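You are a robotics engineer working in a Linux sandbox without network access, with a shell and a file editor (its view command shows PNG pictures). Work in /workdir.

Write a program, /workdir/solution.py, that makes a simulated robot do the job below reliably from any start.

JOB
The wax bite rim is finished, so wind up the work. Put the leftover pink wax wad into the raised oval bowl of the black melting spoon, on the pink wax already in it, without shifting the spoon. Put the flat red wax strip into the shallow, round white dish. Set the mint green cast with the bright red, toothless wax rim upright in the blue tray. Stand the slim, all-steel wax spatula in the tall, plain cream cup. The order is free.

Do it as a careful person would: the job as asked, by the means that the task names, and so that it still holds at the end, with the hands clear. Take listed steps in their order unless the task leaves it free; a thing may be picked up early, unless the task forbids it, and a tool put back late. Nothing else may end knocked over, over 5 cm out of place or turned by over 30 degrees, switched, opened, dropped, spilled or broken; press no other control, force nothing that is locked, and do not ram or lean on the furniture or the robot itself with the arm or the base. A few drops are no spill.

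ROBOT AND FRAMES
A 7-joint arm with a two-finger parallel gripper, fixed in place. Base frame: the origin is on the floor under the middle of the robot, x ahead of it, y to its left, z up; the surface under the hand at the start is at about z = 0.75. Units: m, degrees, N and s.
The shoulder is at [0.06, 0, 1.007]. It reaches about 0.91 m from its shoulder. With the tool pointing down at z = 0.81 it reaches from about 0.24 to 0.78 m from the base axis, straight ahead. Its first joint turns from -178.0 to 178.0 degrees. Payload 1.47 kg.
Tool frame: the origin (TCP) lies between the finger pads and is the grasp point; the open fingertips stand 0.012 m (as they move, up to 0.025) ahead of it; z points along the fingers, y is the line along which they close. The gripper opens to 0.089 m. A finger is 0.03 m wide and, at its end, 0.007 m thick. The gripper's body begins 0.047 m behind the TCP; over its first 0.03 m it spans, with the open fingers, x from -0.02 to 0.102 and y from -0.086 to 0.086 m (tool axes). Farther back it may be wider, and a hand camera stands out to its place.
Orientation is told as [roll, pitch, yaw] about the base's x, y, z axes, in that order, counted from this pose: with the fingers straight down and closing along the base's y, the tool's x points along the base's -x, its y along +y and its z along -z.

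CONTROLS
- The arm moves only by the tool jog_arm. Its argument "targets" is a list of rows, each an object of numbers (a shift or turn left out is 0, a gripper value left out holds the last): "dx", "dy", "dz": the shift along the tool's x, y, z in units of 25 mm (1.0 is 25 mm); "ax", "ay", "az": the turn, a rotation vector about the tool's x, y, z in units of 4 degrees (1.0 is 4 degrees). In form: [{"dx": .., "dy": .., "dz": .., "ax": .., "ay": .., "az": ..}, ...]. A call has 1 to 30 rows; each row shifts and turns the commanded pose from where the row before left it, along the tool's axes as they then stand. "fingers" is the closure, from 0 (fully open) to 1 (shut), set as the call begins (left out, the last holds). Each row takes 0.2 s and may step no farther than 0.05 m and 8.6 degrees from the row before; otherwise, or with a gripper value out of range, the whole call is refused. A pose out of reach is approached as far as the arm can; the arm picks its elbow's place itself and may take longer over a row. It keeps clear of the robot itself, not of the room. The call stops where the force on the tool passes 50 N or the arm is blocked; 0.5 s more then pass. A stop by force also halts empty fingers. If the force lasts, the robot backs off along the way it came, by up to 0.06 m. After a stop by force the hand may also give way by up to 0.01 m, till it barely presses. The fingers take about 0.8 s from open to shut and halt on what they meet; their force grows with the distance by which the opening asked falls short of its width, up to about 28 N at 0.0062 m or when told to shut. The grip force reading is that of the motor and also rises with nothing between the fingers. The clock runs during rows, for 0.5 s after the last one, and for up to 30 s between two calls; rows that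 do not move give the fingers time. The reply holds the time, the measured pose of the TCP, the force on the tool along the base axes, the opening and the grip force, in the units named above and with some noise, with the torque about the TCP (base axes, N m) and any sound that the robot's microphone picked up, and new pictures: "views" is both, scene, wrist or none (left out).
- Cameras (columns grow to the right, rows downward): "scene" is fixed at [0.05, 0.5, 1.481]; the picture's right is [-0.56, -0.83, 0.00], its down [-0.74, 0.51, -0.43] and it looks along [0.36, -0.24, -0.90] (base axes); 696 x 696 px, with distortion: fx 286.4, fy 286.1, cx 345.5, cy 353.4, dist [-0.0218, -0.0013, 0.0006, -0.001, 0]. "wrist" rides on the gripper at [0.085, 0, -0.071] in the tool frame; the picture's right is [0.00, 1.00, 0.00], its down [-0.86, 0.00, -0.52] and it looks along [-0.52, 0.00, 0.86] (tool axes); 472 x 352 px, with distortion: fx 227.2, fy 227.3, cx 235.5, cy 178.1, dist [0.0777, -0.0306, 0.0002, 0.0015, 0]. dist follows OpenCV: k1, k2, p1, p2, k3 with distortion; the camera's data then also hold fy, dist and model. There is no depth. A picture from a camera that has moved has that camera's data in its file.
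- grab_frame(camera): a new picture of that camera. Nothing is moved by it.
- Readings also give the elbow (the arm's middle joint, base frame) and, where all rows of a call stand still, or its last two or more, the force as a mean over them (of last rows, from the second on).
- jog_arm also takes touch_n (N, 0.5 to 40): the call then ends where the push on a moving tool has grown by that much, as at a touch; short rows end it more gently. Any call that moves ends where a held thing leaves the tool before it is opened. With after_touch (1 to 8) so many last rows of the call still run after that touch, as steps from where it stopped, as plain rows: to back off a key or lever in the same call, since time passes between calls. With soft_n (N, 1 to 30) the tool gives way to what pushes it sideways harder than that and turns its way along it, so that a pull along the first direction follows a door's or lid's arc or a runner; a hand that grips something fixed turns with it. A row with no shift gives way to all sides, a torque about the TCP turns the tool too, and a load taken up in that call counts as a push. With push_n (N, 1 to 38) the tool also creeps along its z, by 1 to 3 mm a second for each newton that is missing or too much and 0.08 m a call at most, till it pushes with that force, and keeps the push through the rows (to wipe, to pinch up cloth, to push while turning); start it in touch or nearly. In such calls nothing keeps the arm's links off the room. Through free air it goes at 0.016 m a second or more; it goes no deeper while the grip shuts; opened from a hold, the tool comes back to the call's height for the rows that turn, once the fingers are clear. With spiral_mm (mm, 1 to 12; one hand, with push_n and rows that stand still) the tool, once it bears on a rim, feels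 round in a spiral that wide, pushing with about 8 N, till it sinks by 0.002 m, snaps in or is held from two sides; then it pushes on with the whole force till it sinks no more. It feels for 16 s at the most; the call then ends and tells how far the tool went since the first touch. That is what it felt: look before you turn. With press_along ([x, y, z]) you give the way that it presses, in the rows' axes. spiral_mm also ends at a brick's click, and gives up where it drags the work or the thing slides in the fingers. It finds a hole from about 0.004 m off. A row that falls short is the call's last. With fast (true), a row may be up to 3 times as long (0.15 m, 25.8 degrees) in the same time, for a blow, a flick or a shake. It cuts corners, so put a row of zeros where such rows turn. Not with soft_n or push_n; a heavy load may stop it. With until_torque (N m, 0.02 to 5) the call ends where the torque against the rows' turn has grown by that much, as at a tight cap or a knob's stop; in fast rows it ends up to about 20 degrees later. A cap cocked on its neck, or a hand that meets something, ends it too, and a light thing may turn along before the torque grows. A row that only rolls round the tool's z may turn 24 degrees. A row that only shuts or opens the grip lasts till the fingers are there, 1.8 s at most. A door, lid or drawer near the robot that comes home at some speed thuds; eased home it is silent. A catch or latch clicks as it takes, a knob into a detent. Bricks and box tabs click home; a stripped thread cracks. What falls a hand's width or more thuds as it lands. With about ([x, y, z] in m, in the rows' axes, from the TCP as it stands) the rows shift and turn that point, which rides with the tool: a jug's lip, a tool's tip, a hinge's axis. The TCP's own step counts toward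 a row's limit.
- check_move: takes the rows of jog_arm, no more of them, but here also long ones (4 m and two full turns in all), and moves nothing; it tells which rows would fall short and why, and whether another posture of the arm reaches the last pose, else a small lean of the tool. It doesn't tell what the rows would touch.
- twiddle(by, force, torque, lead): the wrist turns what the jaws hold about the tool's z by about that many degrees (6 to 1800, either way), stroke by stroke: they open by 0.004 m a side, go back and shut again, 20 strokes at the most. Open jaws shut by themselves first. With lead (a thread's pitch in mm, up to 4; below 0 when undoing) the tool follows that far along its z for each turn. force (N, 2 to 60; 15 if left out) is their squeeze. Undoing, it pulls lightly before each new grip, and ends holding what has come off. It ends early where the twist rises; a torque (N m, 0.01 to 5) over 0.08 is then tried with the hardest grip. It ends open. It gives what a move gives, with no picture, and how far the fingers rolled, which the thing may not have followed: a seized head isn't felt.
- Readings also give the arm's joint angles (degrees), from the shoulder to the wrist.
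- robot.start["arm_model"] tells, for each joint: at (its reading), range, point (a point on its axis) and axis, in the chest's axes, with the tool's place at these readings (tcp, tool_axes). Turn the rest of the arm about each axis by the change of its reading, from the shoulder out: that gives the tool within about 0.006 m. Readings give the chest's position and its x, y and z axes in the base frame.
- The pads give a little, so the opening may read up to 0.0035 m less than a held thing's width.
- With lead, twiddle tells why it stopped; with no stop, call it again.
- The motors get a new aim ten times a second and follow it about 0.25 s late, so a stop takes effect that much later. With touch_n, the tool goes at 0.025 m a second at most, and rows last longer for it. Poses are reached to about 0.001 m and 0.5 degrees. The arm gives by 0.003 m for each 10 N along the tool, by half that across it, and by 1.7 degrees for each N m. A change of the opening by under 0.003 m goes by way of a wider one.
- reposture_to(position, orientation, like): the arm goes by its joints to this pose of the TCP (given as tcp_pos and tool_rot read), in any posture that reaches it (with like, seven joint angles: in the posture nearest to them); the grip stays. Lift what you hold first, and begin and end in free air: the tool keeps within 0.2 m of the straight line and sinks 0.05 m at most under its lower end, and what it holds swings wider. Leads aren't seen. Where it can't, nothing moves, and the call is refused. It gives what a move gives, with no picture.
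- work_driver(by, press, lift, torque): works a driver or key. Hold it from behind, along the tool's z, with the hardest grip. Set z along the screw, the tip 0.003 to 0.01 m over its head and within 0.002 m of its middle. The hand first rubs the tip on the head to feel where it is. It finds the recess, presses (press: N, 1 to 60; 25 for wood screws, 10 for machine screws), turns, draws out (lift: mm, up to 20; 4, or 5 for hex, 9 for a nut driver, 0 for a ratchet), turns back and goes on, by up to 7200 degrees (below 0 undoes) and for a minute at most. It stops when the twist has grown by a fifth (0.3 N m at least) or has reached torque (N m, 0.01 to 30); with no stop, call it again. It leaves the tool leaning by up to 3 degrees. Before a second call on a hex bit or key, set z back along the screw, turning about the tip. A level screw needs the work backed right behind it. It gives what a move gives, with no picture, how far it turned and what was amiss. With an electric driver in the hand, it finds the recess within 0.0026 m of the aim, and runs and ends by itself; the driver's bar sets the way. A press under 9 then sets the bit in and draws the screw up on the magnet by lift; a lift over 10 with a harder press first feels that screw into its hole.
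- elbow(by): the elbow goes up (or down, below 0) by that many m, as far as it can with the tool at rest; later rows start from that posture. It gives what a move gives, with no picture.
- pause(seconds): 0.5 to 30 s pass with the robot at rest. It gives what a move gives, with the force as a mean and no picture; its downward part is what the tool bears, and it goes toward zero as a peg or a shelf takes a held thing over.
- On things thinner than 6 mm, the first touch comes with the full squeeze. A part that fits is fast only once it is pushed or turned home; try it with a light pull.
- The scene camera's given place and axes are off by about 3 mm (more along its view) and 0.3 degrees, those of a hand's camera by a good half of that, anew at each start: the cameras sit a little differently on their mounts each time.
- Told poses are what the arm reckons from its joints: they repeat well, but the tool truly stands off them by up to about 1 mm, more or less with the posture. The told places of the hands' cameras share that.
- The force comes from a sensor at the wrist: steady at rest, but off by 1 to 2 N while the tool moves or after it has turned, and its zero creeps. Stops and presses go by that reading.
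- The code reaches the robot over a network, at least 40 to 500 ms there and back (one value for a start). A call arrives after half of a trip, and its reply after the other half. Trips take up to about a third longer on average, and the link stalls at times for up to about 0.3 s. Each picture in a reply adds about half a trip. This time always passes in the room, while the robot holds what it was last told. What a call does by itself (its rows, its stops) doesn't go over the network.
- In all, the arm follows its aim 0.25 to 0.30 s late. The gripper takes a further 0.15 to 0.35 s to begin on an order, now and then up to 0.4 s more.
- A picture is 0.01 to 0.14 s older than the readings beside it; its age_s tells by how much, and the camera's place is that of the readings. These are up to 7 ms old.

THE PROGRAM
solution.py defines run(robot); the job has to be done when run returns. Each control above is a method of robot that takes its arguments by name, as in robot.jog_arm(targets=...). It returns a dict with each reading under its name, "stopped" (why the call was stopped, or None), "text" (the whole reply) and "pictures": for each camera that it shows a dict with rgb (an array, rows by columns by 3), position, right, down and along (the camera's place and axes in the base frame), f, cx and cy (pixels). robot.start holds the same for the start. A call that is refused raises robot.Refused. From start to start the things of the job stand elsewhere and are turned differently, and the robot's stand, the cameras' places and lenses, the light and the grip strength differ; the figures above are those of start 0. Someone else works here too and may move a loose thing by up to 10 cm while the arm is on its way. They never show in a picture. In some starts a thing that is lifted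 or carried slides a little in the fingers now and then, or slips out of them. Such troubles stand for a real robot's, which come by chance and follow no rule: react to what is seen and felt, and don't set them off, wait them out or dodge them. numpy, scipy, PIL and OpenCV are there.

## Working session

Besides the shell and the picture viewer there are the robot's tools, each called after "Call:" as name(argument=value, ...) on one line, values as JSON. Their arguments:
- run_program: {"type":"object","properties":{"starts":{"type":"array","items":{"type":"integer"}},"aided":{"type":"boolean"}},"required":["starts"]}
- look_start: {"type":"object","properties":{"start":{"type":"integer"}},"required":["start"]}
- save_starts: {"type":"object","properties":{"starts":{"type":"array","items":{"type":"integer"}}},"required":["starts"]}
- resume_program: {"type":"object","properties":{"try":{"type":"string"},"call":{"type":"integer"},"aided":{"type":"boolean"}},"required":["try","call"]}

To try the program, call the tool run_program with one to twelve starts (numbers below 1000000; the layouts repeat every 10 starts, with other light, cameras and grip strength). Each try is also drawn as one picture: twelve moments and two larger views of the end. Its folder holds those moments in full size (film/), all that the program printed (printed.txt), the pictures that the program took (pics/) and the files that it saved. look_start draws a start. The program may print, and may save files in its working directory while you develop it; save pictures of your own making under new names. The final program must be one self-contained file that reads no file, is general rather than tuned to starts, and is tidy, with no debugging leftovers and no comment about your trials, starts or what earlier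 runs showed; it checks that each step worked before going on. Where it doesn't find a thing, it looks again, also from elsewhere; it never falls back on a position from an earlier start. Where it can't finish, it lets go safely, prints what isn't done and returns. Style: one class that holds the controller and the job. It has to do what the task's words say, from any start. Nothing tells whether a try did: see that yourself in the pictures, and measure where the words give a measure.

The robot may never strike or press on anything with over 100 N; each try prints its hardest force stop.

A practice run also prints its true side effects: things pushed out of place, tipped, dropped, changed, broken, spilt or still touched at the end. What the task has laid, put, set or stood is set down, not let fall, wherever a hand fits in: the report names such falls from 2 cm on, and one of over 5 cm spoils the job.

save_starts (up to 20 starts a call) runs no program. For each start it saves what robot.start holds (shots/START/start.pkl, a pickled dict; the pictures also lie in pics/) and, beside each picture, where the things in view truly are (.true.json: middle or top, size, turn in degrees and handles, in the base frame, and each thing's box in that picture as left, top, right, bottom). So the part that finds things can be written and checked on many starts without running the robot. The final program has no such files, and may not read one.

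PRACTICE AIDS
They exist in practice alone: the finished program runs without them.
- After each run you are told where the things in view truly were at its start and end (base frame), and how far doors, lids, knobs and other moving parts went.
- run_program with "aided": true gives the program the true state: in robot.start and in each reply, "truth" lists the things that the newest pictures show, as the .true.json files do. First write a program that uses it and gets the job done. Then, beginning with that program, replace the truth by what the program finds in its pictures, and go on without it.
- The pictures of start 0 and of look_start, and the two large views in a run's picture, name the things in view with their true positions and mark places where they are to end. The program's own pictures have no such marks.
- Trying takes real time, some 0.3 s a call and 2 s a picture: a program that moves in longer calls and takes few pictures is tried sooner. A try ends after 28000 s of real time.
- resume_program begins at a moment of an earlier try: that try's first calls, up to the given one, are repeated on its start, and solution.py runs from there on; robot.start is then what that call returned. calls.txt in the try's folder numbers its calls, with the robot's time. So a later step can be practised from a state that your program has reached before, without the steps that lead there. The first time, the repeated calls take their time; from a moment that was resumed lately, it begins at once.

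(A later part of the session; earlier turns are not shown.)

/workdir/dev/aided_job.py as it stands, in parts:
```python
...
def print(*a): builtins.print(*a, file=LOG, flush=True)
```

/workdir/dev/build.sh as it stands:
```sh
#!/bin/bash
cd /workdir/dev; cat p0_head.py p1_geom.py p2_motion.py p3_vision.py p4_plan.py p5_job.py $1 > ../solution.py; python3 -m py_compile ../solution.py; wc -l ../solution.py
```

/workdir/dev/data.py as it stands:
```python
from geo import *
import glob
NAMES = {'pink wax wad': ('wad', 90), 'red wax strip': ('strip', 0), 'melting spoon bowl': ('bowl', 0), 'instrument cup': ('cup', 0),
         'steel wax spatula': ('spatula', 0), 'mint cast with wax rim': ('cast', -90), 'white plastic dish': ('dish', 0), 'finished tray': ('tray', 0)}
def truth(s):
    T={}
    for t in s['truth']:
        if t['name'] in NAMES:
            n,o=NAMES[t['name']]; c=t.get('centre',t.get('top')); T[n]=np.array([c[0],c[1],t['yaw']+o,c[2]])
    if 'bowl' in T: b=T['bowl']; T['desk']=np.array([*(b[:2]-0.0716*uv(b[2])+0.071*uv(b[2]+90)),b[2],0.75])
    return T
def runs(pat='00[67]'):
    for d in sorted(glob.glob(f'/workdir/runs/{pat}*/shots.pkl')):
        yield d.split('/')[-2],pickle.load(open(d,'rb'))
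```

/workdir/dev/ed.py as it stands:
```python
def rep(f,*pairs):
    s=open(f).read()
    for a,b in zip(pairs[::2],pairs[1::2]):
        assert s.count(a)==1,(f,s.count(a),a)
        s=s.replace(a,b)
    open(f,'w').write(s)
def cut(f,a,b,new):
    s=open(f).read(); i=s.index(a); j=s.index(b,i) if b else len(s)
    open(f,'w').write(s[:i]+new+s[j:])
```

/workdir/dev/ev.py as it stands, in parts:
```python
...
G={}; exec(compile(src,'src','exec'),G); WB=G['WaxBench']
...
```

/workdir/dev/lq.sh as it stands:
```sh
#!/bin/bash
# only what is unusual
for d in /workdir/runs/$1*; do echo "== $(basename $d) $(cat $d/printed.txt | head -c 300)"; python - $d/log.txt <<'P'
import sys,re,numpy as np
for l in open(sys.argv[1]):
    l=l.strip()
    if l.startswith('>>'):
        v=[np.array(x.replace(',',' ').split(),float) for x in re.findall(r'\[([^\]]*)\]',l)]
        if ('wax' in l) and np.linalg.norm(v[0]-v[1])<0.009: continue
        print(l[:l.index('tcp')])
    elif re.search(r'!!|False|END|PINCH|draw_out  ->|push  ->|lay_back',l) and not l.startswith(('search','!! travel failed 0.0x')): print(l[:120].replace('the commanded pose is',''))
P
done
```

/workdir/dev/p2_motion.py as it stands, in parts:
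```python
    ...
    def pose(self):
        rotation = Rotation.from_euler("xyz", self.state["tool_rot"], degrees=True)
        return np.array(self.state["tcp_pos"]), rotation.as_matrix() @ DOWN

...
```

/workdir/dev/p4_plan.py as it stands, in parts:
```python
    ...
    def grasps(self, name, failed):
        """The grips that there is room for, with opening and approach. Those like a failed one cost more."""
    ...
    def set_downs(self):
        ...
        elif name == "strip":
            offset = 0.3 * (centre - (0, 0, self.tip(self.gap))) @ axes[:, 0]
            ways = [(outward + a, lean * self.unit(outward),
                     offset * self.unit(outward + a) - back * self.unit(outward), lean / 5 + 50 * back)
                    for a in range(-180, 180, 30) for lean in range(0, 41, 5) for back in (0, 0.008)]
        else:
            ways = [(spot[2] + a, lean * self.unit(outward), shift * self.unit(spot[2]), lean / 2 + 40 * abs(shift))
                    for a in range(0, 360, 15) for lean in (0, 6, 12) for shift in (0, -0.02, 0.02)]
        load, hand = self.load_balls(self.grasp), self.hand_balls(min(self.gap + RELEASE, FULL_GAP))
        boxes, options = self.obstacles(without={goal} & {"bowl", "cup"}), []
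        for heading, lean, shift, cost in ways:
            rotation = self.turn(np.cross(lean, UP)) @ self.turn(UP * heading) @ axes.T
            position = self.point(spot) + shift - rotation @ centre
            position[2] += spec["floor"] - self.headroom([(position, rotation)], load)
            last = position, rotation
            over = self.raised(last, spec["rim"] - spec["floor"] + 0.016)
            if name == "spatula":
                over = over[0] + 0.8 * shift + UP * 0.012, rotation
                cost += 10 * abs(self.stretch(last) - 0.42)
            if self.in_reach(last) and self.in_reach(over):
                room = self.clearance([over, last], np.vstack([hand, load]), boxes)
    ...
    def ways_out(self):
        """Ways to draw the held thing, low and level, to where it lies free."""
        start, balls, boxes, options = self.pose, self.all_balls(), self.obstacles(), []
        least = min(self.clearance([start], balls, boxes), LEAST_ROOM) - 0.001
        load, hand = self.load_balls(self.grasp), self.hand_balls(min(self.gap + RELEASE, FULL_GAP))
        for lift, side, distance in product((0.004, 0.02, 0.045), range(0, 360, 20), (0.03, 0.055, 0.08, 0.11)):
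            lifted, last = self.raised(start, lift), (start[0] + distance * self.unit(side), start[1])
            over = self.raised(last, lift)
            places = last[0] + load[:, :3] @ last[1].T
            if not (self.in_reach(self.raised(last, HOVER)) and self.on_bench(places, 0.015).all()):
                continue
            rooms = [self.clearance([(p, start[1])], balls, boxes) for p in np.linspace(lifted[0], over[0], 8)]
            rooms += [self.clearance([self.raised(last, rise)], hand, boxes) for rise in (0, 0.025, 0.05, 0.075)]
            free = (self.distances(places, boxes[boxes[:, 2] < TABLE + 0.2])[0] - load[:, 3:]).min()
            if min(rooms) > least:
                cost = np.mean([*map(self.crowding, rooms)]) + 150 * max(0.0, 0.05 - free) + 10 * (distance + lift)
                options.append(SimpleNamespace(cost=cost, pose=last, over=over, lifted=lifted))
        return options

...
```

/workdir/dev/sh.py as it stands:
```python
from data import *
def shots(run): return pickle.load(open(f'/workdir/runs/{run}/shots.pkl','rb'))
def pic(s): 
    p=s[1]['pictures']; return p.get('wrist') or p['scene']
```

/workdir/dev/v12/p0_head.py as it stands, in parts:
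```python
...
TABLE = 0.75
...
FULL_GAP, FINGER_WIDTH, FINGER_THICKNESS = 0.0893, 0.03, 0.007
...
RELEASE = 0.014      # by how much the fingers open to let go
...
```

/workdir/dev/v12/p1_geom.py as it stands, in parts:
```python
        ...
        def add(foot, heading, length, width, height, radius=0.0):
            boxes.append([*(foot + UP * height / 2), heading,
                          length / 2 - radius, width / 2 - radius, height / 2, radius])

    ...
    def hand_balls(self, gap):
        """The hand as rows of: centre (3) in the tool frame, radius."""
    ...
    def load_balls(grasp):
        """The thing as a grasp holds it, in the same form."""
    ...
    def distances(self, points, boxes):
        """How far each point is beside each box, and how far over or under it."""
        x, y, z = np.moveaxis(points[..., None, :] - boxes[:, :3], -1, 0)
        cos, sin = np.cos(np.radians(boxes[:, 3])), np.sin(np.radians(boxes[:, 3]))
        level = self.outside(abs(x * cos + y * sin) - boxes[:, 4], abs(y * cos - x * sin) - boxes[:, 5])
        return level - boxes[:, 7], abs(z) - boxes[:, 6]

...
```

Call:
run_program(starts=[100,101,102,103,104,105,106,107,108,109], aided=true)

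```text
start 100: the program ran to its end; ended at 277 s after 160 calls; force stops 0; side effects: none; picture: runs/026_start100/film.png
truly, at the start (base frame, m): pink wax wad middle [0.216, 0.509, 0.76], turned -164.0 degrees; melting spoon bowl top [0.387, 0.282, 0.815], turned -45.0 degrees; red wax strip middle [0.53, 0.187, 0.752], turned -142.0 degrees; white plastic dish middle [0.222, 0.628, 0.758], turned -131.0 degrees; mint cast with wax rim middle [0.391, 0.453, 0.766], turned 59.0 degrees; finished tray top [0.018, 0.598, 0.754], turned 141.0 degrees; steel wax spatula middle [0.517, 0.339, 0.754], turned -21.0 degrees; instrument cup middle [0.361, 0.089, 0.798], turned -114.0 degrees; white note middle [0.656, 0.392, 1.012], turned -45.0 degrees; cream note middle [0.504, 0.536, 1.012], turned -45.0 degrees; wax melting spoon middle [0.351, 0.313, 0.787], turned -45.0 degrees; torch head middle [0.69, 0.23, 0.828], turned -45.0 degrees; beige note middle [0.452, 0.598, 1.012], turned -45.0 degrees; cream study cast middle [0.635, 0.549, 1.074], turned -31.0 degrees; alcohol torch bottle middle [0.689, 0.231, 0.807], turned -45.0 degrees; wick holder middle [0.554, 0.457, 0.777], turned -45.0 degrees
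truly, at the end (base frame, m): pink wax wad middle [0.388, 0.282, 0.828], turned -134.0 degrees; melting spoon bowl top [0.387, 0.282, 0.815], turned -45.0 degrees; red wax strip middle [0.22, 0.627, 0.756], turned -74.0 degrees; white plastic dish middle [0.222, 0.628, 0.758], turned -131.0 degrees; mint cast with wax rim middle [0.018, 0.6, 0.769], turned 51.0 degrees; finished tray top [0.018, 0.598, 0.754], turned 141.0 degrees; steel wax spatula middle [0.361, 0.074, 0.826], turned -90.0 degrees; instrument cup middle [0.361, 0.089, 0.798], turned -114.0 degrees; white note middle [0.656, 0.392, 1.012], turned -45.0 degrees; torch head middle [0.69, 0.23, 0.828], turned -45.0 degrees; wax melting spoon middle [0.351, 0.313, 0.787], turned -45.0 degrees; alcohol torch bottle middle [0.689, 0.231, 0.807], turned -45.0 degrees; cream note middle [0.504, 0.536, 1.012], turned -45.0 degrees; wax sheet box middle [0.778, 0.425, 1.073], turned -45.0 degrees; wick holder middle [0.554, 0.457, 0.777], turned -45.0 degrees; wax sheet box middle [0.778, 0.425, 1.101], turned -42.0 degrees
truly, parts that move: tooth case lid turns from 0 (shut) to 150 (open) degrees: -0 at the start, -0 to -0 on the way, -0 at the end; tooth case lid turns from 0 (shut) to 150 (open) degrees: -0 at the start, -0 to -0 on the way, -0 at the end; tooth case lid turns from 0 (shut) to 150 (open) degrees: -0 at the start, -0 to -0 on the way, -0 at the end; tooth case lid turns from 0 (shut) to 150 (open) degrees: -0 at the start, -0 to -0 on the way, -0 at the end; tooth case lid turns from 0 (shut) to 150 (open) degrees: -0 at the start, -0 to -0 on the way, -0 at the end; tooth case lid turns from 0 (shut) to 150 (open) degrees: -0 at the start, -0 to -0 on the way, -0 at the end; tooth case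 lid turns from 0 (shut) to 150 (open) degrees: -0 at the start, -0 to -0 on the way, -0 at the end

start 101: the program ran to its end; ended at 325 s after 184 calls; force stops 0; side effects: none; picture: runs/026_start101/film.png
truly, at the start (base frame, m): pink wax wad middle [0.209, 0.356, 0.76], turned 165.0 degrees; melting spoon bowl top [0.422, 0.388, 0.815], turned -45.0 degrees; red wax strip middle [0.331, 0.276, 0.752], turned 138.0 degrees; white plastic dish middle [0.178, 0.768, 0.758], turned -5.0 degrees; mint cast with wax rim middle [0.42, 0.618, 0.766], turned 147.0 degrees; finished tray top [0.028, 0.646, 0.754], turned -104.0 degrees; steel wax spatula middle [0.611, 0.482, 0.754], turned -137.0 degrees; instrument cup middle [0.502, 0.296, 0.798], turned 78.0 degrees; wax melting spoon middle [0.387, 0.419, 0.787], turned -45.0 degrees
truly, at the end (base frame, m): pink wax wad middle [0.422, 0.39, 0.828], turned -134.0 degrees; melting spoon bowl top [0.422, 0.388, 0.815], turned -45.0 degrees; red wax strip middle [0.178, 0.77, 0.756], turned 112.0 degrees; white plastic dish middle [0.178, 0.768, 0.758], turned -5.0 degrees; mint cast with wax rim middle [0.026, 0.648, 0.769], turned 165.0 degrees; finished tray top [0.028, 0.647, 0.754], turned -104.0 degrees; steel wax spatula middle [0.496, 0.315, 0.831], turned 106.0 degrees; instrument cup middle [0.502, 0.296, 0.798], turned 78.0 degrees; wax melting spoon middle [0.387, 0.419, 0.787], turned -45.0 degrees; torch head middle [0.725, 0.336, 0.828], turned -45.0 degrees; white note middle [0.691, 0.498, 1.012], turned -45.0 degrees; alcohol torch bottle middle [0.725, 0.337, 0.807], turned -45.0 degrees
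truly, parts that move: tooth case lid turns from 0 (shut) to 150 (open) degrees: -0 at the start, -0 to -0 on the way, -0 at the end; tooth case lid turns from 0 (shut) to 150 (open) degrees: -0 at the start, -0 to -0 on the way, -0 at the end; tooth case lid turns from 0 (shut) to 150 (open) degrees: -0 at the start, -0 to -0 on the way, -0 at the end; tooth case lid turns from 0 (shut) to 150 (open) degrees: -0 at the start, -0 to -0 on the way, -0 at the end; tooth case lid turns from 0 (shut) to 150 (open) degrees: -0 at the start, -0 to -0 on the way, -0 at the end; tooth case lid turns from 0 (shut) to 150 (open) degrees: -0 at the start, -0 to -0 on the way, -0 at the end; tooth case lid turns from 0 (shut) to 150 (open) degrees: -0 at the start, -0 to -0 on the way, -0 at the end; lighter button slides from 0 (shut) to 4 (open) mm: -0 at the start, -0 to -0 on the way, -0 at the end

start 102: the program ran to its end; ended at 347 s after 166 calls; force stops 0; side effects: none; picture: runs/026_start102/film.png
truly, at the start (base frame, m): pink wax wad middle [0.326, 0.186, 0.76], turned 91.0 degrees; melting spoon bowl top [0.387, 0.352, 0.815], turned -45.0 degrees; red wax strip middle [0.226, 0.301, 0.752], turned 141.0 degrees; white plastic dish middle [0.146, 0.761, 0.758], turned 15.0 degrees; mint cast with wax rim middle [0.399, 0.601, 0.766], turned 0.0 degrees; finished tray top [0.117, 0.479, 0.754], turned 84.0 degrees; steel wax spatula middle [0.455, 0.455, 0.754], turned 133.0 degrees; instrument cup middle [0.426, 0.216, 0.798], turned -72.0 degrees; blue job tray middle [0.117, 0.479, 0.765], turned 84.0 degrees
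truly, at the end (base frame, m): pink wax wad middle [0.386, 0.352, 0.828], turned 48.0 degrees; melting spoon bowl top [0.387, 0.352, 0.815], turned -45.0 degrees; red wax strip middle [0.144, 0.754, 0.756], turned 84.0 degrees; white plastic dish middle [0.145, 0.761, 0.758], turned 15.0 degrees; mint cast with wax rim middle [0.117, 0.478, 0.769], turned -6.0 degrees; finished tray top [0.118, 0.48, 0.754], turned 84.0 degrees; steel wax spatula middle [0.419, 0.228, 0.826], turned 121.0 degrees; instrument cup middle [0.426, 0.216, 0.798], turned -72.0 degrees; torch head middle [0.69, 0.3, 0.828], turned -45.0 degrees; white note middle [0.656, 0.462, 1.012], turned -45.0 degrees; alcohol torch bottle middle [0.689, 0.301, 0.807], turned -45.0 degrees; wax melting spoon middle [0.351, 0.384, 0.787], turned -45.0 degrees; cream note middle [0.504, 0.606, 1.012], turned -45.0 degrees
truly, parts that move: tooth case lid turns from 0 (shut) to 150 (open) degrees: -0 at the start, -0 to -0 on the way, -0 at the end; tooth case lid turns from 0 (shut) to 150 (open) degrees: -0 at the start, -0 to -0 on the way, -0 at the end; tooth case lid turns from 0 (shut) to 150 (open) degrees: -0 at the start, -0 to -0 on the way, -0 at the end; tooth case lid turns from 0 (shut) to 150 (open) degrees: -0 at the start, -0 to -0 on the way, -0 at the end; tooth case lid turns from 0 (shut) to 150 (open) degrees: -0 at the start, -0 to -0 on the way, -0 at the end; tooth case lid turns from 0 (shut) to 150 (open) degrees: -0 at the start, -0 to -0 on the way, -0 at the end; tooth case lid turns from 0 (shut) to 150 (open) degrees: -0 at the start, -0 to -0 on the way, -0 at the end; tooth case lid turns from 0 (shut) to 150 (open) degrees: -0 at the start, -0 to -0 on the way, -0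 at the end

start 103: the program ran to its end; ended at 363 s after 189 calls; force stops 0; side effects: none; picture: runs/026_start103/film.png
truly, at the start (base frame, m): pink wax wad middle [0.149, 0.301, 0.76], turned 55.0 degrees; melting spoon bowl top [0.387, 0.282, 0.815], turned -45.0 degrees; red wax strip middle [0.409, 0.145, 0.752], turned -120.0 degrees; white plastic dish middle [0.209, 0.672, 0.758], turned -11.0 degrees; mint cast with wax rim middle [0.407, 0.521, 0.766], turned 171.0 degrees; finished tray top [0.116, 0.45, 0.754], turned -170.0 degrees; steel wax spatula middle [0.474, 0.363, 0.754], turned 111.0 degrees; instrument cup middle [0.528, 0.189, 0.798], turned -121.0 degrees; white note middle [0.656, 0.392, 1.012], turned -45.0 degrees; torch head middle [0.69, 0.23, 0.828], turned -45.0 degrees
truly, at the end (base frame, m): pink wax wad middle [0.384, 0.283, 0.828], turned 44.0 degrees; melting spoon bowl top [0.387, 0.282, 0.815], turned -45.0 degrees; red wax strip middle [0.209, 0.67, 0.756], turned -72.0 degrees; white plastic dish middle [0.209, 0.672, 0.758], turned -11.0 degrees; mint cast with wax rim middle [0.116, 0.45, 0.769], turned 101.0 degrees; finished tray top [0.116, 0.45, 0.754], turned -170.0 degrees; steel wax spatula middle [0.525, 0.21, 0.832], turned 96.0 degrees; instrument cup middle [0.528, 0.189, 0.798], turned -121.0 degrees; torch head middle [0.69, 0.23, 0.828], turned -45.0 degrees; white note middle [0.656, 0.392, 1.012], turned -45.0 degrees; alcohol torch bottle middle [0.689, 0.231, 0.807], turned -45.0 degrees; wax melting spoon middle [0.351, 0.313, 0.787], turned -45.0 degrees; cream note middle [0.504, 0.536, 1.012], turned -45.0 degrees; wax sheet box middle [0.778, 0.425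, 1.073], turned -45.0 degrees; wax sheet box middle [0.778, 0.425, 1.101], turned -42.0 degrees
truly, parts that move: tooth case lid turns from 0 (shut) to 150 (open) degrees: -0 at the start, -0 to -0 on the way, -0 at the end; tooth case lid turns from 0 (shut) to 150 (open) degrees: -0 at the start, -0 to -0 on the way, -0 at the end; tooth case lid turns from 0 (shut) to 150 (open) degrees: -0 at the start, -0 to -0 on the way, -0 at the end; tooth case lid turns from 0 (shut) to 150 (open) degrees: -0 at the start, -0 to -0 on the way, -0 at the end; tooth case lid turns from 0 (shut) to 150 (open) degrees: -0 at the start, -0 to -0 on the way, -0 at the end; tooth case lid turns from 0 (shut) to 150 (open) degrees: -0 at the start, -0 to -0 on the way, -0 at the end; tooth case lid turns from 0 (shut) to 150 (open) degrees: -0 at the start, -0 to -0 on the way, -0 at the end; tooth case lid turns from 0 (shut) to 150 (open) degrees: -0 at the start, -0 to -0 on the way, -0 at the end
Lost the hold on the wad; it will be taken up anew.

start 104: the program ran to its end; ended at 309 s after 164 calls; force stops 0; side effects: none; picture: runs/026_start104/film.png
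truly, at the start (base frame, m): pink wax wad middle [0.346, 0.427, 0.76], turned -71.0 degrees; melting spoon bowl top [0.458, 0.282, 0.815], turned -45.0 degrees; red wax strip middle [0.44, 0.188, 0.752], turned -112.0 degrees; white plastic dish middle [0.275, 0.714, 0.758], turned 142.0 degrees; mint cast with wax rim middle [0.411, 0.547, 0.766], turned 73.0 degrees; finished tray top [0.124, 0.639, 0.754], turned 29.0 degrees; steel wax spatula middle [0.605, 0.301, 0.754], turned -57.0 degrees; instrument cup middle [0.498, 0.136, 0.798], turned 4.0 degrees; yellow note middle [0.441, 0.679, 1.027], turned -45.0 degrees; beige note middle [0.523, 0.598, 1.012], turned -45.0 degrees; blue job tray middle [0.124, 0.639, 0.765], turned 29.0 degrees; wax melting spoon middle [0.422, 0.313, 0.787], turned -45.0 degrees; cream note middle [0.575, 0.536, 1.012], turned -45.0 degrees; black phone middle [0.348, 0.801, 0.829], turned -1.0 degrees; yellow study cast middle [0.577, 0.677, 1.074], turned -55.0 degrees; grey phone stand middle [0.424, 0.719, 0.766], turned -51.0 degrees
truly, at the end (base frame, m): pink wax wad middle [0.458, 0.283, 0.828], turned -131.0 degrees; melting spoon bowl top [0.458, 0.282, 0.815], turned -45.0 degrees; red wax strip middle [0.275, 0.706, 0.756], turned -76.0 degrees; white plastic dish middle [0.275, 0.713, 0.758], turned 142.0 degrees; mint cast with wax rim middle [0.123, 0.64, 0.769], turned -151.0 degrees; finished tray top [0.124, 0.639, 0.754], turned 29.0 degrees; steel wax spatula middle [0.507, 0.124, 0.826], turned -51.0 degrees; instrument cup middle [0.498, 0.136, 0.798], turned 4.0 degrees; wax melting spoon middle [0.422, 0.313, 0.787], turned -45.0 degrees; white note middle [0.727, 0.392, 1.012], turned -45.0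 degrees; torch head middle [0.761, 0.23, 0.828], turned -45.0 degrees; cream note middle [0.575, 0.536, 1.012], turned -45.0 degrees; alcohol torch bottle middle [0.76, 0.231, 0.807], turned -45.0 degrees
truly, parts that move: tooth case lid turns from 0 (shut) to 150 (open) degrees: -0 at the start, -0 to -0 on the way, -0 at the end; tooth case lid turns from 0 (shut) to 150 (open) degrees: -0 at the start, -0 to -0 on the way, -0 at the end; tooth case lid turns from 0 (shut) to 150 (open) degrees: -0 at the start, -0 to -0 on the way, -0 at the end; tooth case lid turns from 0 (shut) to 150 (open) degrees: -0 at the start, -0 to -0 on the way, -0 at the end; tooth case lid turns from 0 (shut) to 150 (open) degrees: -0 at the start, -0 to -0 on the way, -0 at the end

start 105: the program ran to its end; ended at 390 s after 244 calls; force stops 0; side effects: none; picture: runs/026_start105/film.png
truly, at the start (base frame, m): pink wax wad middle [0.298, 0.51, 0.76], turned -51.0 degrees; melting spoon bowl top [0.422, 0.317, 0.815], turned -45.0 degrees; red wax strip middle [0.428, 0.393, 0.752], turned -64.0 degrees; white plastic dish middle [0.23, 0.717, 0.758], turned -97.0 degrees; mint cast with wax rim middle [0.419, 0.526, 0.766], turned 79.0 degrees; finished tray top [0.109, 0.518, 0.754], turned 34.0 degrees; steel wax spatula middle [0.526, 0.41, 0.754], turned 153.0 degrees; instrument cup middle [0.479, 0.234, 0.798], turned -135.0 degrees; wax melting spoon middle [0.387, 0.349, 0.787], turned -45.0 degrees; blue job tray middle [0.109, 0.518, 0.765], turned 34.0 degrees; beige note middle [0.488, 0.633, 1.012], turned -45.0 degrees; cream note middle [0.539, 0.571, 1.012], turned -45.0 degrees; yellow note middle [0.406, 0.715, 1.027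], turned -45.0 degrees
truly, at the end (base frame, m): pink wax wad middle [0.423, 0.318, 0.828], turned -131.0 degrees; melting spoon bowl top [0.422, 0.317, 0.815], turned -45.0 degrees; red wax strip middle [0.229, 0.708, 0.756], turned -103.0 degrees; white plastic dish middle [0.23, 0.717, 0.758], turned -97.0 degrees; mint cast with wax rim middle [0.108, 0.519, 0.769], turned 124.0 degrees; finished tray top [0.109, 0.518, 0.754], turned 34.0 degrees; steel wax spatula middle [0.474, 0.255, 0.832], turned -77.0 degrees; instrument cup middle [0.479, 0.234, 0.798], turned -135.0 degrees; wax melting spoon middle [0.387, 0.349, 0.787], turned -45.0 degrees; white note middle [0.691, 0.427, 1.012], turned -45.0 degrees; torch head middle [0.725, 0.265, 0.828], turned -45.0 degrees; cream note middle [0.539, 0.571, 1.012], turned -45.0 degrees; alcohol torch bottle middle [0.725, 0.266, 0.807], turned -45.0 degrees; beige note middle [0.488, 0.633, 1.012], turned -45.0 degrees; wick holder middle [0.589, 0.492, 0.777], turned -45.0 degrees
truly, parts that move: tooth case lid turns from 0 (shut) to 150 (open) degrees: -0 at the start, -0 to -0 on the way, -0 at the end; tooth case lid turns from 0 (shut) to 150 (open) degrees: -0 at the start, -0 to -0 on the way, -0 at the end; tooth case lid turns from 0 (shut) to 150 (open) degrees: -0 at the start, -0 to -0 on the way, -0 at the end; tooth case lid turns from 0 (shut) to 150 (open) degrees: -0 at the start, -0 to -0 on the way, -0 at the end; tooth case lid turns from 0 (shut) to 150 (open) degrees: -0 at the start, -0 to -0 on the way, -0 at the end; tooth case lid turns from 0 (shut) to 150 (open) degrees: -0 at the start, -0 to -0 on the way, -0 at the end; tooth case lid turns from 0 (shut) to 150 (open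) degrees: -0 at the start, -0 to -0 on the way, -0 at the end; tooth case lid turns from 0 (shut) to 150 (open) degrees: -0 at the start, -0 to -0 on the way, -0 at the end
Lost the hold on the strip; it will be taken up anew.
Lost the hold on the strip; it will be taken up anew.

start 106: the program ran to its end; ended at 271 s after 162 calls; force stops 0; side effects: none; picture: runs/026_start106/film.png
truly, at the start (base frame, m): pink wax wad middle [0.264, 0.4, 0.76], turned 60.0 degrees; melting spoon bowl top [0.422, 0.317, 0.815], turned -45.0 degrees; red wax strip middle [0.305, 0.441, 0.752], turned -112.0 degrees; white plastic dish middle [0.22, 0.716, 0.758], turned -116.0 degrees; mint cast with wax rim middle [0.449, 0.505, 0.766], turned 28.0 degrees; finished tray top [0.116, 0.496, 0.754], turned -21.0 degrees; steel wax spatula middle [0.542, 0.363, 0.754], turned 125.0 degrees; instrument cup middle [0.424, 0.15, 0.798], turned 91.0 degrees
truly, at the end (base frame, m): pink wax wad middle [0.422, 0.317, 0.828], turned 48.0 degrees; melting spoon bowl top [0.422, 0.317, 0.815], turned -45.0 degrees; red wax strip middle [0.217, 0.712, 0.756], turned -102.0 degrees; white plastic dish middle [0.22, 0.716, 0.758], turned -116.0 degrees; mint cast with wax rim middle [0.116, 0.496, 0.769], turned -21.0 degrees; finished tray top [0.117, 0.496, 0.754], turned -21.0 degrees; steel wax spatula middle [0.418, 0.164, 0.826], turned 115.0 degrees; instrument cup middle [0.424, 0.15, 0.798], turned 91.0 degrees; torch head middle [0.725, 0.265, 0.828], turned -45.0 degrees; white note middle [0.691, 0.427, 1.012], turned -45.0 degrees; wax melting spoon middle [0.387, 0.349, 0.787], turned -45.0 degrees; alcohol torch bottle middle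 [0.725, 0.266, 0.807], turned -45.0 degrees
truly, parts that move: tooth case lid turns from 0 (shut) to 150 (open) degrees: -0 at the start, -0 to -0 on the way, -0 at the end; tooth case lid turns from 0 (shut) to 150 (open) degrees: -0 at the start, -0 to -0 on the way, -0 at the end; tooth case lid turns from 0 (shut) to 150 (open) degrees: -0 at the start, -0 to -0 on the way, -0 at the end; tooth case lid turns from 0 (shut) to 150 (open) degrees: -0 at the start, -0 to -0 on the way, -0 at the end; tooth case lid turns from 0 (shut) to 150 (open) degrees: -0 at the start, -0 to -0 on the way, -0 at the end; tooth case lid turns from 0 (shut) to 150 (open) degrees: -0 at the start, -0 to -0 on the way, -0 at the end

start 107: the program ran to its end; ended at 390 s after 206 calls; force stops 0; side effects: none; picture: runs/026_start107/film.png
truly, at the start (base frame, m): pink wax wad middle [0.363, 0.269, 0.76], turned -74.0 degrees; melting spoon bowl top [0.523, -0.025, 0.815], turned -90.0 degrees; red wax strip middle [0.381, 0.067, 0.752], turned 93.0 degrees; white plastic dish middle [0.66, 0.386, 0.758], turned -123.0 degrees; mint cast with wax rim middle [0.672, 0.202, 0.766], turned -5.0 degrees; finished tray top [0.424, 0.458, 0.754], turned -100.0 degrees; steel wax spatula middle [0.63, -0.07, 0.754], turned -97.0 degrees; instrument cup middle [0.448, -0.158, 0.798], turned -102.0 degrees; wax melting spoon middle [0.52, 0.023, 0.787], turned -90.0 degrees
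truly, at the end (base frame, m): pink wax wad middle [0.524, -0.025, 0.828], turned -175.0 degrees; melting spoon bowl top [0.523, -0.025, 0.815], turned -90.0 degrees; red wax strip middle [0.652, 0.382, 0.756], turned -147.0 degrees; white plastic dish middle [0.66, 0.386, 0.758], turned -123.0 degrees; mint cast with wax rim middle [0.425, 0.458, 0.769], turned 81.0 degrees; finished tray top [0.424, 0.458, 0.754], turned -100.0 degrees; steel wax spatula middle [0.445, -0.173, 0.826], turned -100.0 degrees; instrument cup middle [0.448, -0.158, 0.798], turned -102.0 degrees; white note middle [0.791, -0.137, 1.012], turned -90.0 degrees; wax melting spoon middle [0.52, 0.023, 0.787], turned -90.0 degrees; torch head middle [0.7, -0.276, 0.828], turned -90.0 degrees; cream note middle [0.785, 0.072, 1.012], turned -90.0 degrees; alcohol torch bottle middle [0.7, -0.275, 0.807], turned -90.0 degrees; beige note middle [0.793, 0.153, 1.012], turned -90.0 degrees; wick holder middle [0.765, -0.019, 0.777], turned -90.0 degrees; cream study cast middle [0.887, -0.011, 1.074], turned -76.0 degrees
truly, parts that move: tooth case lid turns from 0 (shut) to 150 (open) degrees: -0 at the start, -0 to -0 on the way, -0 at the end; tooth case lid turns from 0 (shut) to 150 (open) degrees: -0 at the start, -0 to -0 on the way, -0 at the end; tooth case lid turns from 0 (shut) to 150 (open) degrees: -0 at the start, -0 to -0 on the way, -0 at the end; tooth case lid turns from 0 (shut) to 150 (open) degrees: -0 at the start, -0 to -0 on the way, -0 at the end; tooth case lid turns from 0 (shut) to 150 (open) degrees: -0 at the start, -0 to -0 on the way, -0 at the end

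start 108: the program ran to its end; ended at 270 s after 161 calls; force stops 0; side effects: none; picture: runs/026_start108/film.png
truly, at the start (base frame, m): pink wax wad middle [0.359, 0.228, 0.76], turned 115.0 degrees; melting spoon bowl top [0.523, -0.075, 0.815], turned -90.0 degrees; red wax strip middle [0.366, -0.083, 0.752], turned 155.0 degrees; white plastic dish middle [0.632, 0.297, 0.758], turned 4.0 degrees; mint cast with wax rim middle [0.653, 0.104, 0.766], turned 53.0 degrees; finished tray top [0.455, 0.451, 0.754], turned -169.0 degrees; steel wax spatula middle [0.649, -0.126, 0.754], turned 94.0 degrees; instrument cup middle [0.534, -0.223, 0.798], turned 151.0 degrees; white note middle [0.791, -0.187, 1.012], turned -90.0 degrees; torch head middle [0.7, -0.326, 0.828], turned -90.0 degrees; alcohol torch bottle middle [0.7, -0.325, 0.807], turned -90.0 degrees; wax melting spoon middle [0.52, -0.027, 0.787], turned -90.0 degrees; cream note middle [0.785, 0.022, 1.012], turned -90.0 degrees; wax sheet box middle [0.9, -0.25, 1.101], turned -87.0 degrees; wax sheet box middle [0.9, -0.25, 1.073], turned -90.0 degrees
truly, at the end (base frame, m): pink wax wad middle [0.521, -0.072, 0.828], turned 11.0 degrees; melting spoon bowl top [0.523, -0.075, 0.815], turned -90.0 degrees; red wax strip middle [0.63, 0.297, 0.756], turned -152.0 degrees; white plastic dish middle [0.632, 0.297, 0.758], turned 4.0 degrees; mint cast with wax rim middle [0.454, 0.453, 0.769], turned 102.0 degrees; finished tray top [0.455, 0.451, 0.754], turned -169.0 degrees; steel wax spatula middle [0.544, -0.212, 0.826], turned -134.0 degrees; instrument cup middle [0.534, -0.223, 0.798], turned 151.0 degrees; torch head middle [0.7, -0.326, 0.828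], turned -90.0 degrees; white note middle [0.791, -0.187, 1.012], turned -90.0 degrees; wax melting spoon middle [0.52, -0.027, 0.787], turned -90.0 degrees; alcohol torch bottle middle [0.7, -0.325, 0.807], turned -90.0 degrees; cream note middle [0.785, 0.022, 1.012], turned -90.0 degrees
truly, parts that move: tooth case lid turns from 0 (shut) to 150 (open) degrees: -0 at the start, -0 to -0 on the way, -0 at the end; tooth case lid turns from 0 (shut) to 150 (open) degrees: -0 at the start, -0 to -0 on the way, -0 at the end; tooth case lid turns from 0 (shut) to 150 (open) degrees: -0 at the start, -0 to -0 on the way, -0 at the end; tooth case lid turns from 0 (shut) to 150 (open) degrees: -0 at the start, -0 to -0 on the way, -0 at the end; tooth case lid turns from 0 (shut) to 150 (open) degrees: -0 at the start, -0 to -0 on the way, -0 at the end; tooth case lid turns from 0 (shut) to 150 (open) degrees: -0 at the start, -0 to -0 on the way, -0 at the end; tooth case lid turns from 0 (shut) to 150 (open) degrees: -0 at the start, -0 to -0 on the way, -0 at the end; tooth case lid turns from 0 (shut) to 150 (open) degrees: -0 at the start, -0 to -0 on the way, -0 at the end

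start 109: the program ran to its end; ended at 360 s after 192 calls; force stops 0; side effects: none; picture: runs/026_start109/film.png
truly, at the start (base frame, m): pink wax wad middle [0.544, 0.256, 0.76], turned 119.0 degrees; melting spoon bowl top [0.493, 0.317, 0.815], turned -45.0 degrees; red wax strip middle [0.364, 0.46, 0.752], turned 161.0 degrees; white plastic dish middle [0.275, 0.703, 0.758], turned 131.0 degrees; mint cast with wax rim middle [0.519, 0.479, 0.766], turned -131.0 degrees; finished tray top [0.129, 0.6, 0.754], turned -93.0 degrees; steel wax spatula middle [0.638, 0.39, 0.754], turned 140.0 degrees; instrument cup middle [0.406, 0.219, 0.798], turned 127.0 degrees; wax melting spoon middle [0.457, 0.349, 0.787], turned -45.0 degrees
truly, at the end (base frame, m): pink wax wad middle [0.492, 0.32, 0.828], turned -129.0 degrees; melting spoon bowl top [0.493, 0.317, 0.815], turned -45.0 degrees; red wax strip middle [0.274, 0.702, 0.756], turned -167.0 degrees; white plastic dish middle [0.276, 0.703, 0.758], turned 131.0 degrees; mint cast with wax rim middle [0.129, 0.601, 0.769], turned -180.0 degrees; finished tray top [0.129, 0.6, 0.754], turned -93.0 degrees; steel wax spatula middle [0.42, 0.202, 0.831], turned 124.0 degrees; instrument cup middle [0.406, 0.219, 0.798], turned 127.0 degrees; wax melting spoon middle [0.457, 0.349, 0.787], turned -45.0 degrees; cream note middle [0.61, 0.571, 1.012], turned -45.0 degrees; white note middle [0.762, 0.427, 1.012], turned -45.0 degrees; beige note middle [0.558, 0.633, 1.012], turned -45.0 degrees
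truly, parts that move: tooth case lid turns from 0 (shut) to 150 (open) degrees: -0 at the start, -0 to -0 on the way, -0 at the end; tooth case lid turns from 0 (shut) to 150 (open) degrees: -0 at the start, -0 to -0 on the way, -0 at the end; tooth case lid turns from 0 (shut) to 150 (open) degrees: -0 at the start, -0 to -0 on the way, -0 at the end; tooth case lid turns from 0 (shut) to 150 (open) degrees: -0 at the start, -0 to -0 on the way, -0 at the end; tooth case lid turns from 0 (shut) to 150 (open) degrees: -0 at the start, -0 to -0 on the way, -0 at the end; tooth case lid turns from 0 (shut) to 150 (open) degrees: -0 at the start, -0 to -0 on the way, -0 at the end
Lost the hold on the cast; it will be taken up anew.
```

```bash
cd /workdir/dev; ./lq.sh 026 | grep -v "bowl_is_heaped\|travel failed\|^END\|^Lost\|put  ->" | head -60; for d in ../runs/026_*; do grep -A12 "pick wad -> True" $d/log.txt | grep "wad_edge\|search bowl\|fit bowl\|ease_down" | sed 's/ z .*//; s/\[.*\]) .*//' | tr -s ' \n' ' '; grep -B1 "pick wad -> True" $d/log.txt | grep wad_edge | tail -1| cut -c1-22; done
```

```text
== 026_start100 
== 026_start101 
>> moved 117.5 red wax strip [0.331 0.276 0.752] [0.387 0.276 0.752] 
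still_there strip -> False z 0.7744 gap 0.0372
pick strip -> False z 0.8305 gap 0.0372
== 026_start102 
== 026_start103 Lost the hold on the wad; it will be taken up anew.
!! 190.7 stopped in row 1: the held thing left the tool;   [0.1481, 0.3002, 0.7998] 0.0
check wad -> False z 0.9686 gap 0.0884
== 026_start104 
== 026_start105 Lost the hold on the strip; it will be taken up anew.
way 0 of 282 cost 6.8 spin -22 lean 0 gap 0.072 w 0.046 PINCH x -0.012
can_carry  -> False z 0.7745 gap 0.0464
draw_out  -> True z 0.8259 gap 0.0605
>> moved 153.9 red wax strip [0.489 0.342 0.752] [0.476 0.328 0.753] 
!! 161.7 stopped in row 15: the held thing left the tool;  [0.3168, 0.6415, 0.8094] 0.0
!! 202.8 stopped in row 15: the held thing left the tool;  [0.2296, 0.7068, 0.8392] 0.0
== 026_start106 
== 026_start107 
>> moved 123.2 red wax strip [0.381 0.067 0.752] [0.464 0.074 0.752] 
still_there strip -> False z 0.7745 gap 0.0375
pick strip -> False z 0.8305 gap 0.0375
way 0 of 235 cost 6.8 spin -8 lean 0 gap 0.072 w 0.046 PINCH x 0.006
can_carry  -> False z 0.7735 gap 0.0465
draw_out  -> True z 0.8248 gap 0.0605
== 026_start108 
== 026_start109 Lost the hold on the cast; it will be taken up anew.
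!! 73.3 stopped in row 13: the held thing left the tool;  [0.3158, 0.5734, 0.8136] 0.0
!! cast_pose 0.74 [0.421 0.541 0.767] tilt 8 truth [([0.421, 0.54, 0.766], 0)] #15
has_tumbled  -> False z 0.9031 gap 0.0888
 wad_edge -> 0.026 search bowl (0.735 fit bowl (0.996 ease_down True [ 0.6 0.2 -0.3] 0.0252    wad_edge  -> 0.027 
 wad_edge -> 0.024 search bowl (0.737 fit bowl (1.009 ease_down True [-0. -0.1 0. ] 0.0251    wad_edge  -> 0.025 
 wad_edge -> 0.020 search bowl (0.690 fit bowl (1.001 ease_down True [-0.2 -0.8 -0.5] 0.0248    wad_edge  -> 0.021 
 search bowl (0.961 search bowl (1.012 wad_edge -> 0.022 search bowl (0.735 fit bowl (0.955 ease_down True [-0.3 0.2 0.3] 0.0248    wad_edge  -> 0.023 
 wad_edge -> 0.022 search bowl (0.991 fit bowl (0.775 ease_down True [0.4 0.1 0.2] 0.0248    wad_edge  -> 0.024 
 wad_edge -> 0.023 search bowl (0.978 fit bowl (0.763 ease_down True [ 0.3 -0.2 0.6] 0.0252    wad_edge  -> 0.026 
 wad_edge -> 0.020 search bowl (0.725 fit bowl (1.003 ease_down True [ 0.2 -0. 0.3] 0.0251    wad_edge  -> 0.020 
 wad_edge -> 0.022 search bowl (1.010 fit bowl (0.739 ease_down True [0.3 0.6 0.8] 0.0251    wad_edge  -> 0.023 
 wad_edge -> 0.020 search bowl (0.986 fit bowl (0.775 ease_down True [-0.3 0.4 -0.3] 0.0253    wad_edge  -> 0.022 
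 wad_edge -> 0.016 search bowl (1.031 fit bowl (0.780 ease_down True [-0.5 0.6 0.2] 0.038    wad_edge  -> 0.012 
```

```bash
cd /workdir/runs; sed -n '/draw_out  -> True/,/locate bowl/p' 026_start105/log.txt | grep -v "locate\|still_there\|feel\|reach_round\|fit \|search dish" | cut -c1-130
```

```text
 draw_out  -> True z 0.8259 gap 0.0605
     search strip (0.727 [0.492, 0.3418, 107.9003]) #21
 way 0 of 387 cost 4.6 spin 44 lean 0 gap 0.050 w 0.012 firm x -0.019
 pick strip ... t 136.1
   >> moved 153.9 red wax strip [0.489 0.342 0.752] [0.476 0.328 0.753] tcp [0.4861, 0.3597, 0.776]
 pick strip -> True z 0.776 gap 0.0133
 can_carry  -> True z 0.776 gap 0.0133
 put  ... t 157.0
   way 0 of 92 cost 3.5 spin 29 lean 10 [0.2268, 0.7262, 0.7838]
     !! 161.7 stopped in row 15: the held thing left the tool; the commanded pose is [0.3168, 0.6415, 0.8094] 0.0
   !! travel failed 0.12369094356008957 [54.9, 50.1, 19.3, 73.7, -16.9, 51.7, -24.1]
 put  -> False z 0.8094 gap 0.0
     search strip (0.487 [0.3668, 0.4828, 82.5]) #25
     search strip (0.545 [0.3659, 0.483, 87.0]) #26
     search strip (0.949 [0.37, 0.4815, 93.0]) #27
     search strip (0.924 [0.3685, 0.4809, 91.5]) #28
 way 0 of 1294 cost 0.0 spin 34 lean 0 gap 0.038 w 0.012 firm x 0.000
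 pick strip ... t 177.1
 pick strip -> True z 0.7762 gap 0.0122
 can_carry  -> True z 0.7762 gap 0.0122
 put  ... t 198.2
   way 0 of 150 cost 2.9 spin 0 lean 5 [0.2302, 0.7073, 0.7796]
     !! 202.8 stopped in row 15: the held thing left the tool; the commanded pose is [0.2296, 0.7068, 0.8392] 0.0
   !! travel failed 0.03065112007920416 [71.3, 60.7, 12.0, 47.0, -11.4, 68.3, 3.9]
 put  -> False z 0.8392 gap 0.0
     search strip (0.984 [0.2841, 0.6319, 81.0]) #32
     search strip (0.975 [0.2846, 0.6318, 81.0]) #33
 way 0 of 1125 cost 0.0 spin 11 lean 0 gap 0.038 w 0.012 firm x 0.000
 pick strip ... t 210.0
 pick strip -> True z 0.7752 gap 0.0122
 can_carry  -> True z 0.7752 gap 0.0122
 put  ... t 230.0
   way 0 of 150 cost 2.8 spin 0 lean 5 [0.2297, 0.7073, 0.7796]
   touch_down  True [0.2 0.1 2.7] 0.0122
   >> moved 241.7 red wax strip [0.228 0.708 0.76 ] [0.229 0.708 0.756] tcp [0.2299, 0.7073, 0.7824]
 put  -> True z 0.8316 gap 0.0256
 check strip ... t 244.0
     search strip (0.982 [0.2307, 0.7083, 76.4]) #37
 check strip -> True z 0.9099 gap 0.0889
```

```bash
cd /workdir/dev; cat > pl4.py <<'E'
from ev import *
from sh import *
np.set_printoptions(suppress=True,precision=3,linewidth=200)
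best=lambda L: min(L,key=lambda o:o.cost,default=None)
for run in ['024_start85','025_start95','026_start105']:
    S=shots(run)
    s=[x for x in S if x[0]=='locate strip'][0]
    w=WB(Rb); w.state=s[1]; w.spots=dict(s[2]); w.placed=set(s[5]); w.released=set(w.placed)
    w.shoulder=np.add(s[1]['chest position'],[0.06,0,0])
    g=best(w.grasps('strip',[])); print(run,g.cost,g.firm,g.width)
    w2=WB(Rb); w2.__dict__.update(w.__dict__); w2.state=dict(w.state); w2.load='strip'; w2.grasp=g
    w2.state['tcp_pos']=list(g.pose[0]); w2.state['finger_gap']=g.width; w2.state['tool_rot']=list(G['Rotation'].from_matrix(g.pose[1]@G['DOWN']).as_euler('xyz',degrees=True))
    old=w.spots['strip'].copy()
    for o in sorted(w2.ways_out(),key=lambda o:o.cost)[:8]:
        d=o.pose[0]-g.pose[0]; w.spots['strip']=old+d
        h=best(w.grasps('strip',[])); print('   out %.1f'%o.cost,d,'lift %.3f'%(o.over[0][2]-o.pose[0][2]),h and (round(h.cost,1),h.firm,h.skew))
    w.spots['strip']=old
    w.placed|={'spatula'}; w.released|={'spatula'}
    g=best(w.grasps('strip',[])); print('  spatula first',g and (g.cost,g.firm,g.width,g.skew))
cv2.imwrite('/tmp/m.png',pic(s)['rgb'][...,::-1])
E
OMP_NUM_THREADS=1 python pl4.py
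```

```text
024_start85 7.035488857451237 True 0.012
   out 1.8 [-0.019  0.108  0.   ] lift 0.020 (np.float64(0.1), True, 0)
   out 1.9 [-0.019  0.108  0.   ] lift 0.004 (np.float64(0.1), True, 0)
   out 2.0 [-0.019  0.108  0.   ] lift 0.045 (np.float64(0.1), True, 0)
   out 3.2 [-0.04   0.069  0.   ] lift 0.020 (np.float64(0.1), True, 0)
   out 3.3 [-0.055  0.095  0.   ] lift 0.020 (np.float64(0.1), True, 0)
   out 3.3 [-0.04   0.069  0.   ] lift 0.045 (np.float64(0.1), True, 0)
   out 3.4 [-0.04   0.069  0.   ] lift 0.004 (np.float64(0.1), True, 0)
   out 3.4 [-0.055  0.095  0.   ] lift 0.004 (np.float64(0.1), True, 0)
  spatula first (np.float64(7.035488857451237), True, np.float64(0.012), 0)
025_start95 5.545351908638758 True 0.012
   out 3.1 [-0.055  0.095  0.   ] lift 0.020 (np.float64(0.1), True, 0)
   out 3.2 [-0.055  0.095  0.   ] lift 0.004 (np.float64(0.1), True, 0)
   out 3.3 [ 0.084 -0.071  0.   ] lift 0.045 (np.float64(2.7), True, 0)
   out 3.3 [ 0.084 -0.071  0.   ] lift 0.020 (np.float64(2.7), True, 0)
   out 3.4 [-0.055  0.095  0.   ] lift 0.045 (np.float64(0.1), True, 0)
   out 3.4 [ 0.023 -0.019  0.   ] lift 0.020 (np.float64(4.0), True, -24)
   out 3.5 [0.055 0.095 0.   ] lift 0.020 (np.float64(0.1), True, 0)
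   out 3.6 [0.055 0.095 0.   ] lift 0.045 (np.float64(0.1), True, 0)
  spatula first (np.float64(5.545351908638758), True, np.float64(0.012), 0)
026_start105 6.803525348518124 False 0.046
   out 2.4 [-0.019  0.108  0.   ] lift 0.020 (np.float64(0.1), True, 0)
   out 2.4 [ 0.084 -0.071  0.   ] lift 0.004 (np.float64(3.0), True, 0)
   out 2.5 [ 0.061 -0.051  0.   ] lift 0.004 (np.float64(5.8), False, 0)
   out 2.5 [-0.019  0.108  0.   ] lift 0.045 (np.float64(0.1), True, 0)
   out 2.6 [ 0.084 -0.071  0.   ] lift 0.020 (np.float64(3.0), True, 0)
   out 2.6 [ 0.061 -0.051  0.   ] lift 0.020 (np.float64(5.8), False, 0)
   out 2.8 [-0.04   0.069  0.   ] lift 0.004 (np.float64(0.2), True, 0)
   out 2.8 [ 0.084 -0.071  0.   ] lift 0.045 (np.float64(3.0), True, 0)
  spatula first (np.float64(6.803525348518124), False, np.float64(0.046), 0)
```

View /tmp/m.png

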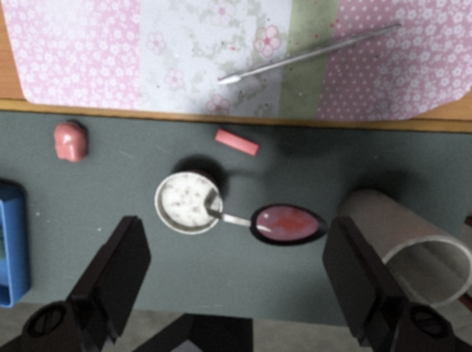

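```bash
cd /workdir/dev; python - <<'E'
from ed import *
rep('p4_plan.py','''        load, hand = self.load_balls(self.grasp), self.hand_balls(min(self.gap + RELEASE, FULL_GAP))
        for lift, side''','''        load, hand = self.load_balls(self.grasp), self.hand_balls(min(self.gap + RELEASE, FULL_GAP))
        # The hand widens upward, so a tall thing needs a wider berth than a flat one.
        standing = boxes[boxes[:, 2] < TABLE + 0.2]
        berths = 0.4 * np.minimum(standing[:, 2] + standing[:, 6] - TABLE, 0.1)
        for lift, side''','''            free = (self.distances(places, boxes[boxes[:, 2] < TABLE + 0.2])[0] - load[:, 3:]).min()
''','''            free = (self.distances(places, standing)[0] - berths - load[:, 3:]).min()
''')
E
sed -i 's/\[:8\]/[:3]/' pl4.py; sed -i "s/'026_start105'\]/'026_start105','026_start107']/; s/=='locate strip'\]\[0\]/=='locate strip'][2*('107' in run)]/" pl4.py; OMP_NUM_THREADS=1 python pl4.py
```

```text
024_start85 7.035488857451237 True 0.012
   out 2.2 [-0.019  0.108  0.   ] lift 0.020 (np.float64(0.1), True, 0)
   out 2.3 [-0.019  0.108  0.   ] lift 0.004 (np.float64(0.1), True, 0)
   out 2.4 [-0.019  0.108  0.   ] lift 0.045 (np.float64(0.1), True, 0)
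  spatula first (np.float64(7.035488857451237), True, np.float64(0.012), 0)
025_start95 5.545351908638758 True 0.012
   out 3.8 [0.055 0.095 0.   ] lift 0.020 (np.float64(0.1), True, 0)
   out 3.9 [0.055 0.095 0.   ] lift 0.045 (np.float64(0.1), True, 0)
   out 4.1 [-0.019  0.108  0.   ] lift 0.020 (np.float64(0.1), True, 0)
  spatula first (np.float64(5.545351908638758), True, np.float64(0.012), 0)
026_start105 6.803525348518124 False 0.046
   out 2.8 [-0.019  0.108  0.   ] lift 0.020 (np.float64(0.1), True, 0)
   out 2.9 [-0.019  0.108  0.   ] lift 0.045 (np.float64(0.1), True, 0)
   out 4.3 [-0.055  0.095  0.   ] lift 0.004 (np.float64(0.1), True, 0)
  spatula first (np.float64(6.803525348518124), False, np.float64(0.046), 0)
026_start107 6.775943663197317 False 0.046
   out 0.6 [-0.052  0.019  0.   ] lift 0.004 (np.float64(0.2), True, 0)
   out 0.8 [-0.055  0.     0.   ] lift 0.004 (np.float64(0.2), True, 0)
   out 0.8 [-0.052  0.019  0.   ] lift 0.020 (np.float64(0.2), True, 0)
  spatula first (np.float64(6.775943663197317), False, np.float64(0.046), 0)
```

```bash
cd /workdir/dev; ./build.sh; cd ..; awk 'length>116{print FILENAME": "FNR": "length}' solution.py; python - <<'E'
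import ast,re
s=open('solution.py').read(); t=ast.parse(s)
names=[n.name for c in t.body if isinstance(c,ast.ClassDef) for n in c.body if isinstance(n,ast.FunctionDef)]
consts=[x.id for n in t.body if isinstance(n,ast.Assign) for x in ast.walk(n.targets[0]) if isinstance(x,ast.Name)]
print('classes',[c.name for c in t.body if isinstance(c,ast.ClassDef)],'funcs',[c.name for c in t.body if isinstance(c,ast.FunctionDef)],len(names))
print('unused',[n for n in names+consts if len(re.findall(r'\b'+n+r'\b',s))<2])
for f in ast.walk(t):
    if isinstance(f,ast.FunctionDef):
        st={x.id for x in ast.walk(f) if isinstance(x,ast.Name) and isinstance(x.ctx,ast.Store)}|{a.arg for a in f.args.args}
        ld={x.id for x in ast.walk(f) if isinstance(x,ast.Name) and isinstance(x.ctx,ast.Load)}
        if st-ld-{'_'}: print(f.name,st-ld-{'_'})
print(re.findall(r'.*(?:truth|open\(|pickle|print\(|trial|start \d).*',s))
E
python -m pyflakes solution.py 2>&1 | head -3; tail -c 200 solution.py
```

```text
1518 ../solution.py
classes ['WaxBench'] funcs ['run'] 135
unused ['__init__', 'rate_wad', 'rate_strip', 'rate_cast', 'rate_standing', 'rate_spatula', 'rate_tray', 'rate_dish', 'rate_cup', 'rate_bowl', 'rate_desk']
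['        print(f"Lost the hold on the {self.load}; it will be taken up anew.")', '                trials = spot + scale * moves @ self.turn(UP * spot[2]).T', '                scores = self.score(name, views, trials, share)', '                spot = trials[scores.argmax()]', '            print("A call was refused:", refusal)', '                print(f"Not done: the {name} was not seen in the {spec[\'goal\']}.")']
python3.13: No module named pyflakes
for name, spec in LOADS.items():
            if name not in self.placed:
                print(f"Not done: the {name} was not seen in the {spec['goal']}.")


def run(robot):
    WaxBench(robot).run()
```

```bash
cd /workdir/dev; sed -i 's/\btrials\b/nearby/g' p3_vision.py; ./build.sh; mkdir -p v13; cp p*.py ../solution.py v13/
```

```text
1518 ../solution.py
```

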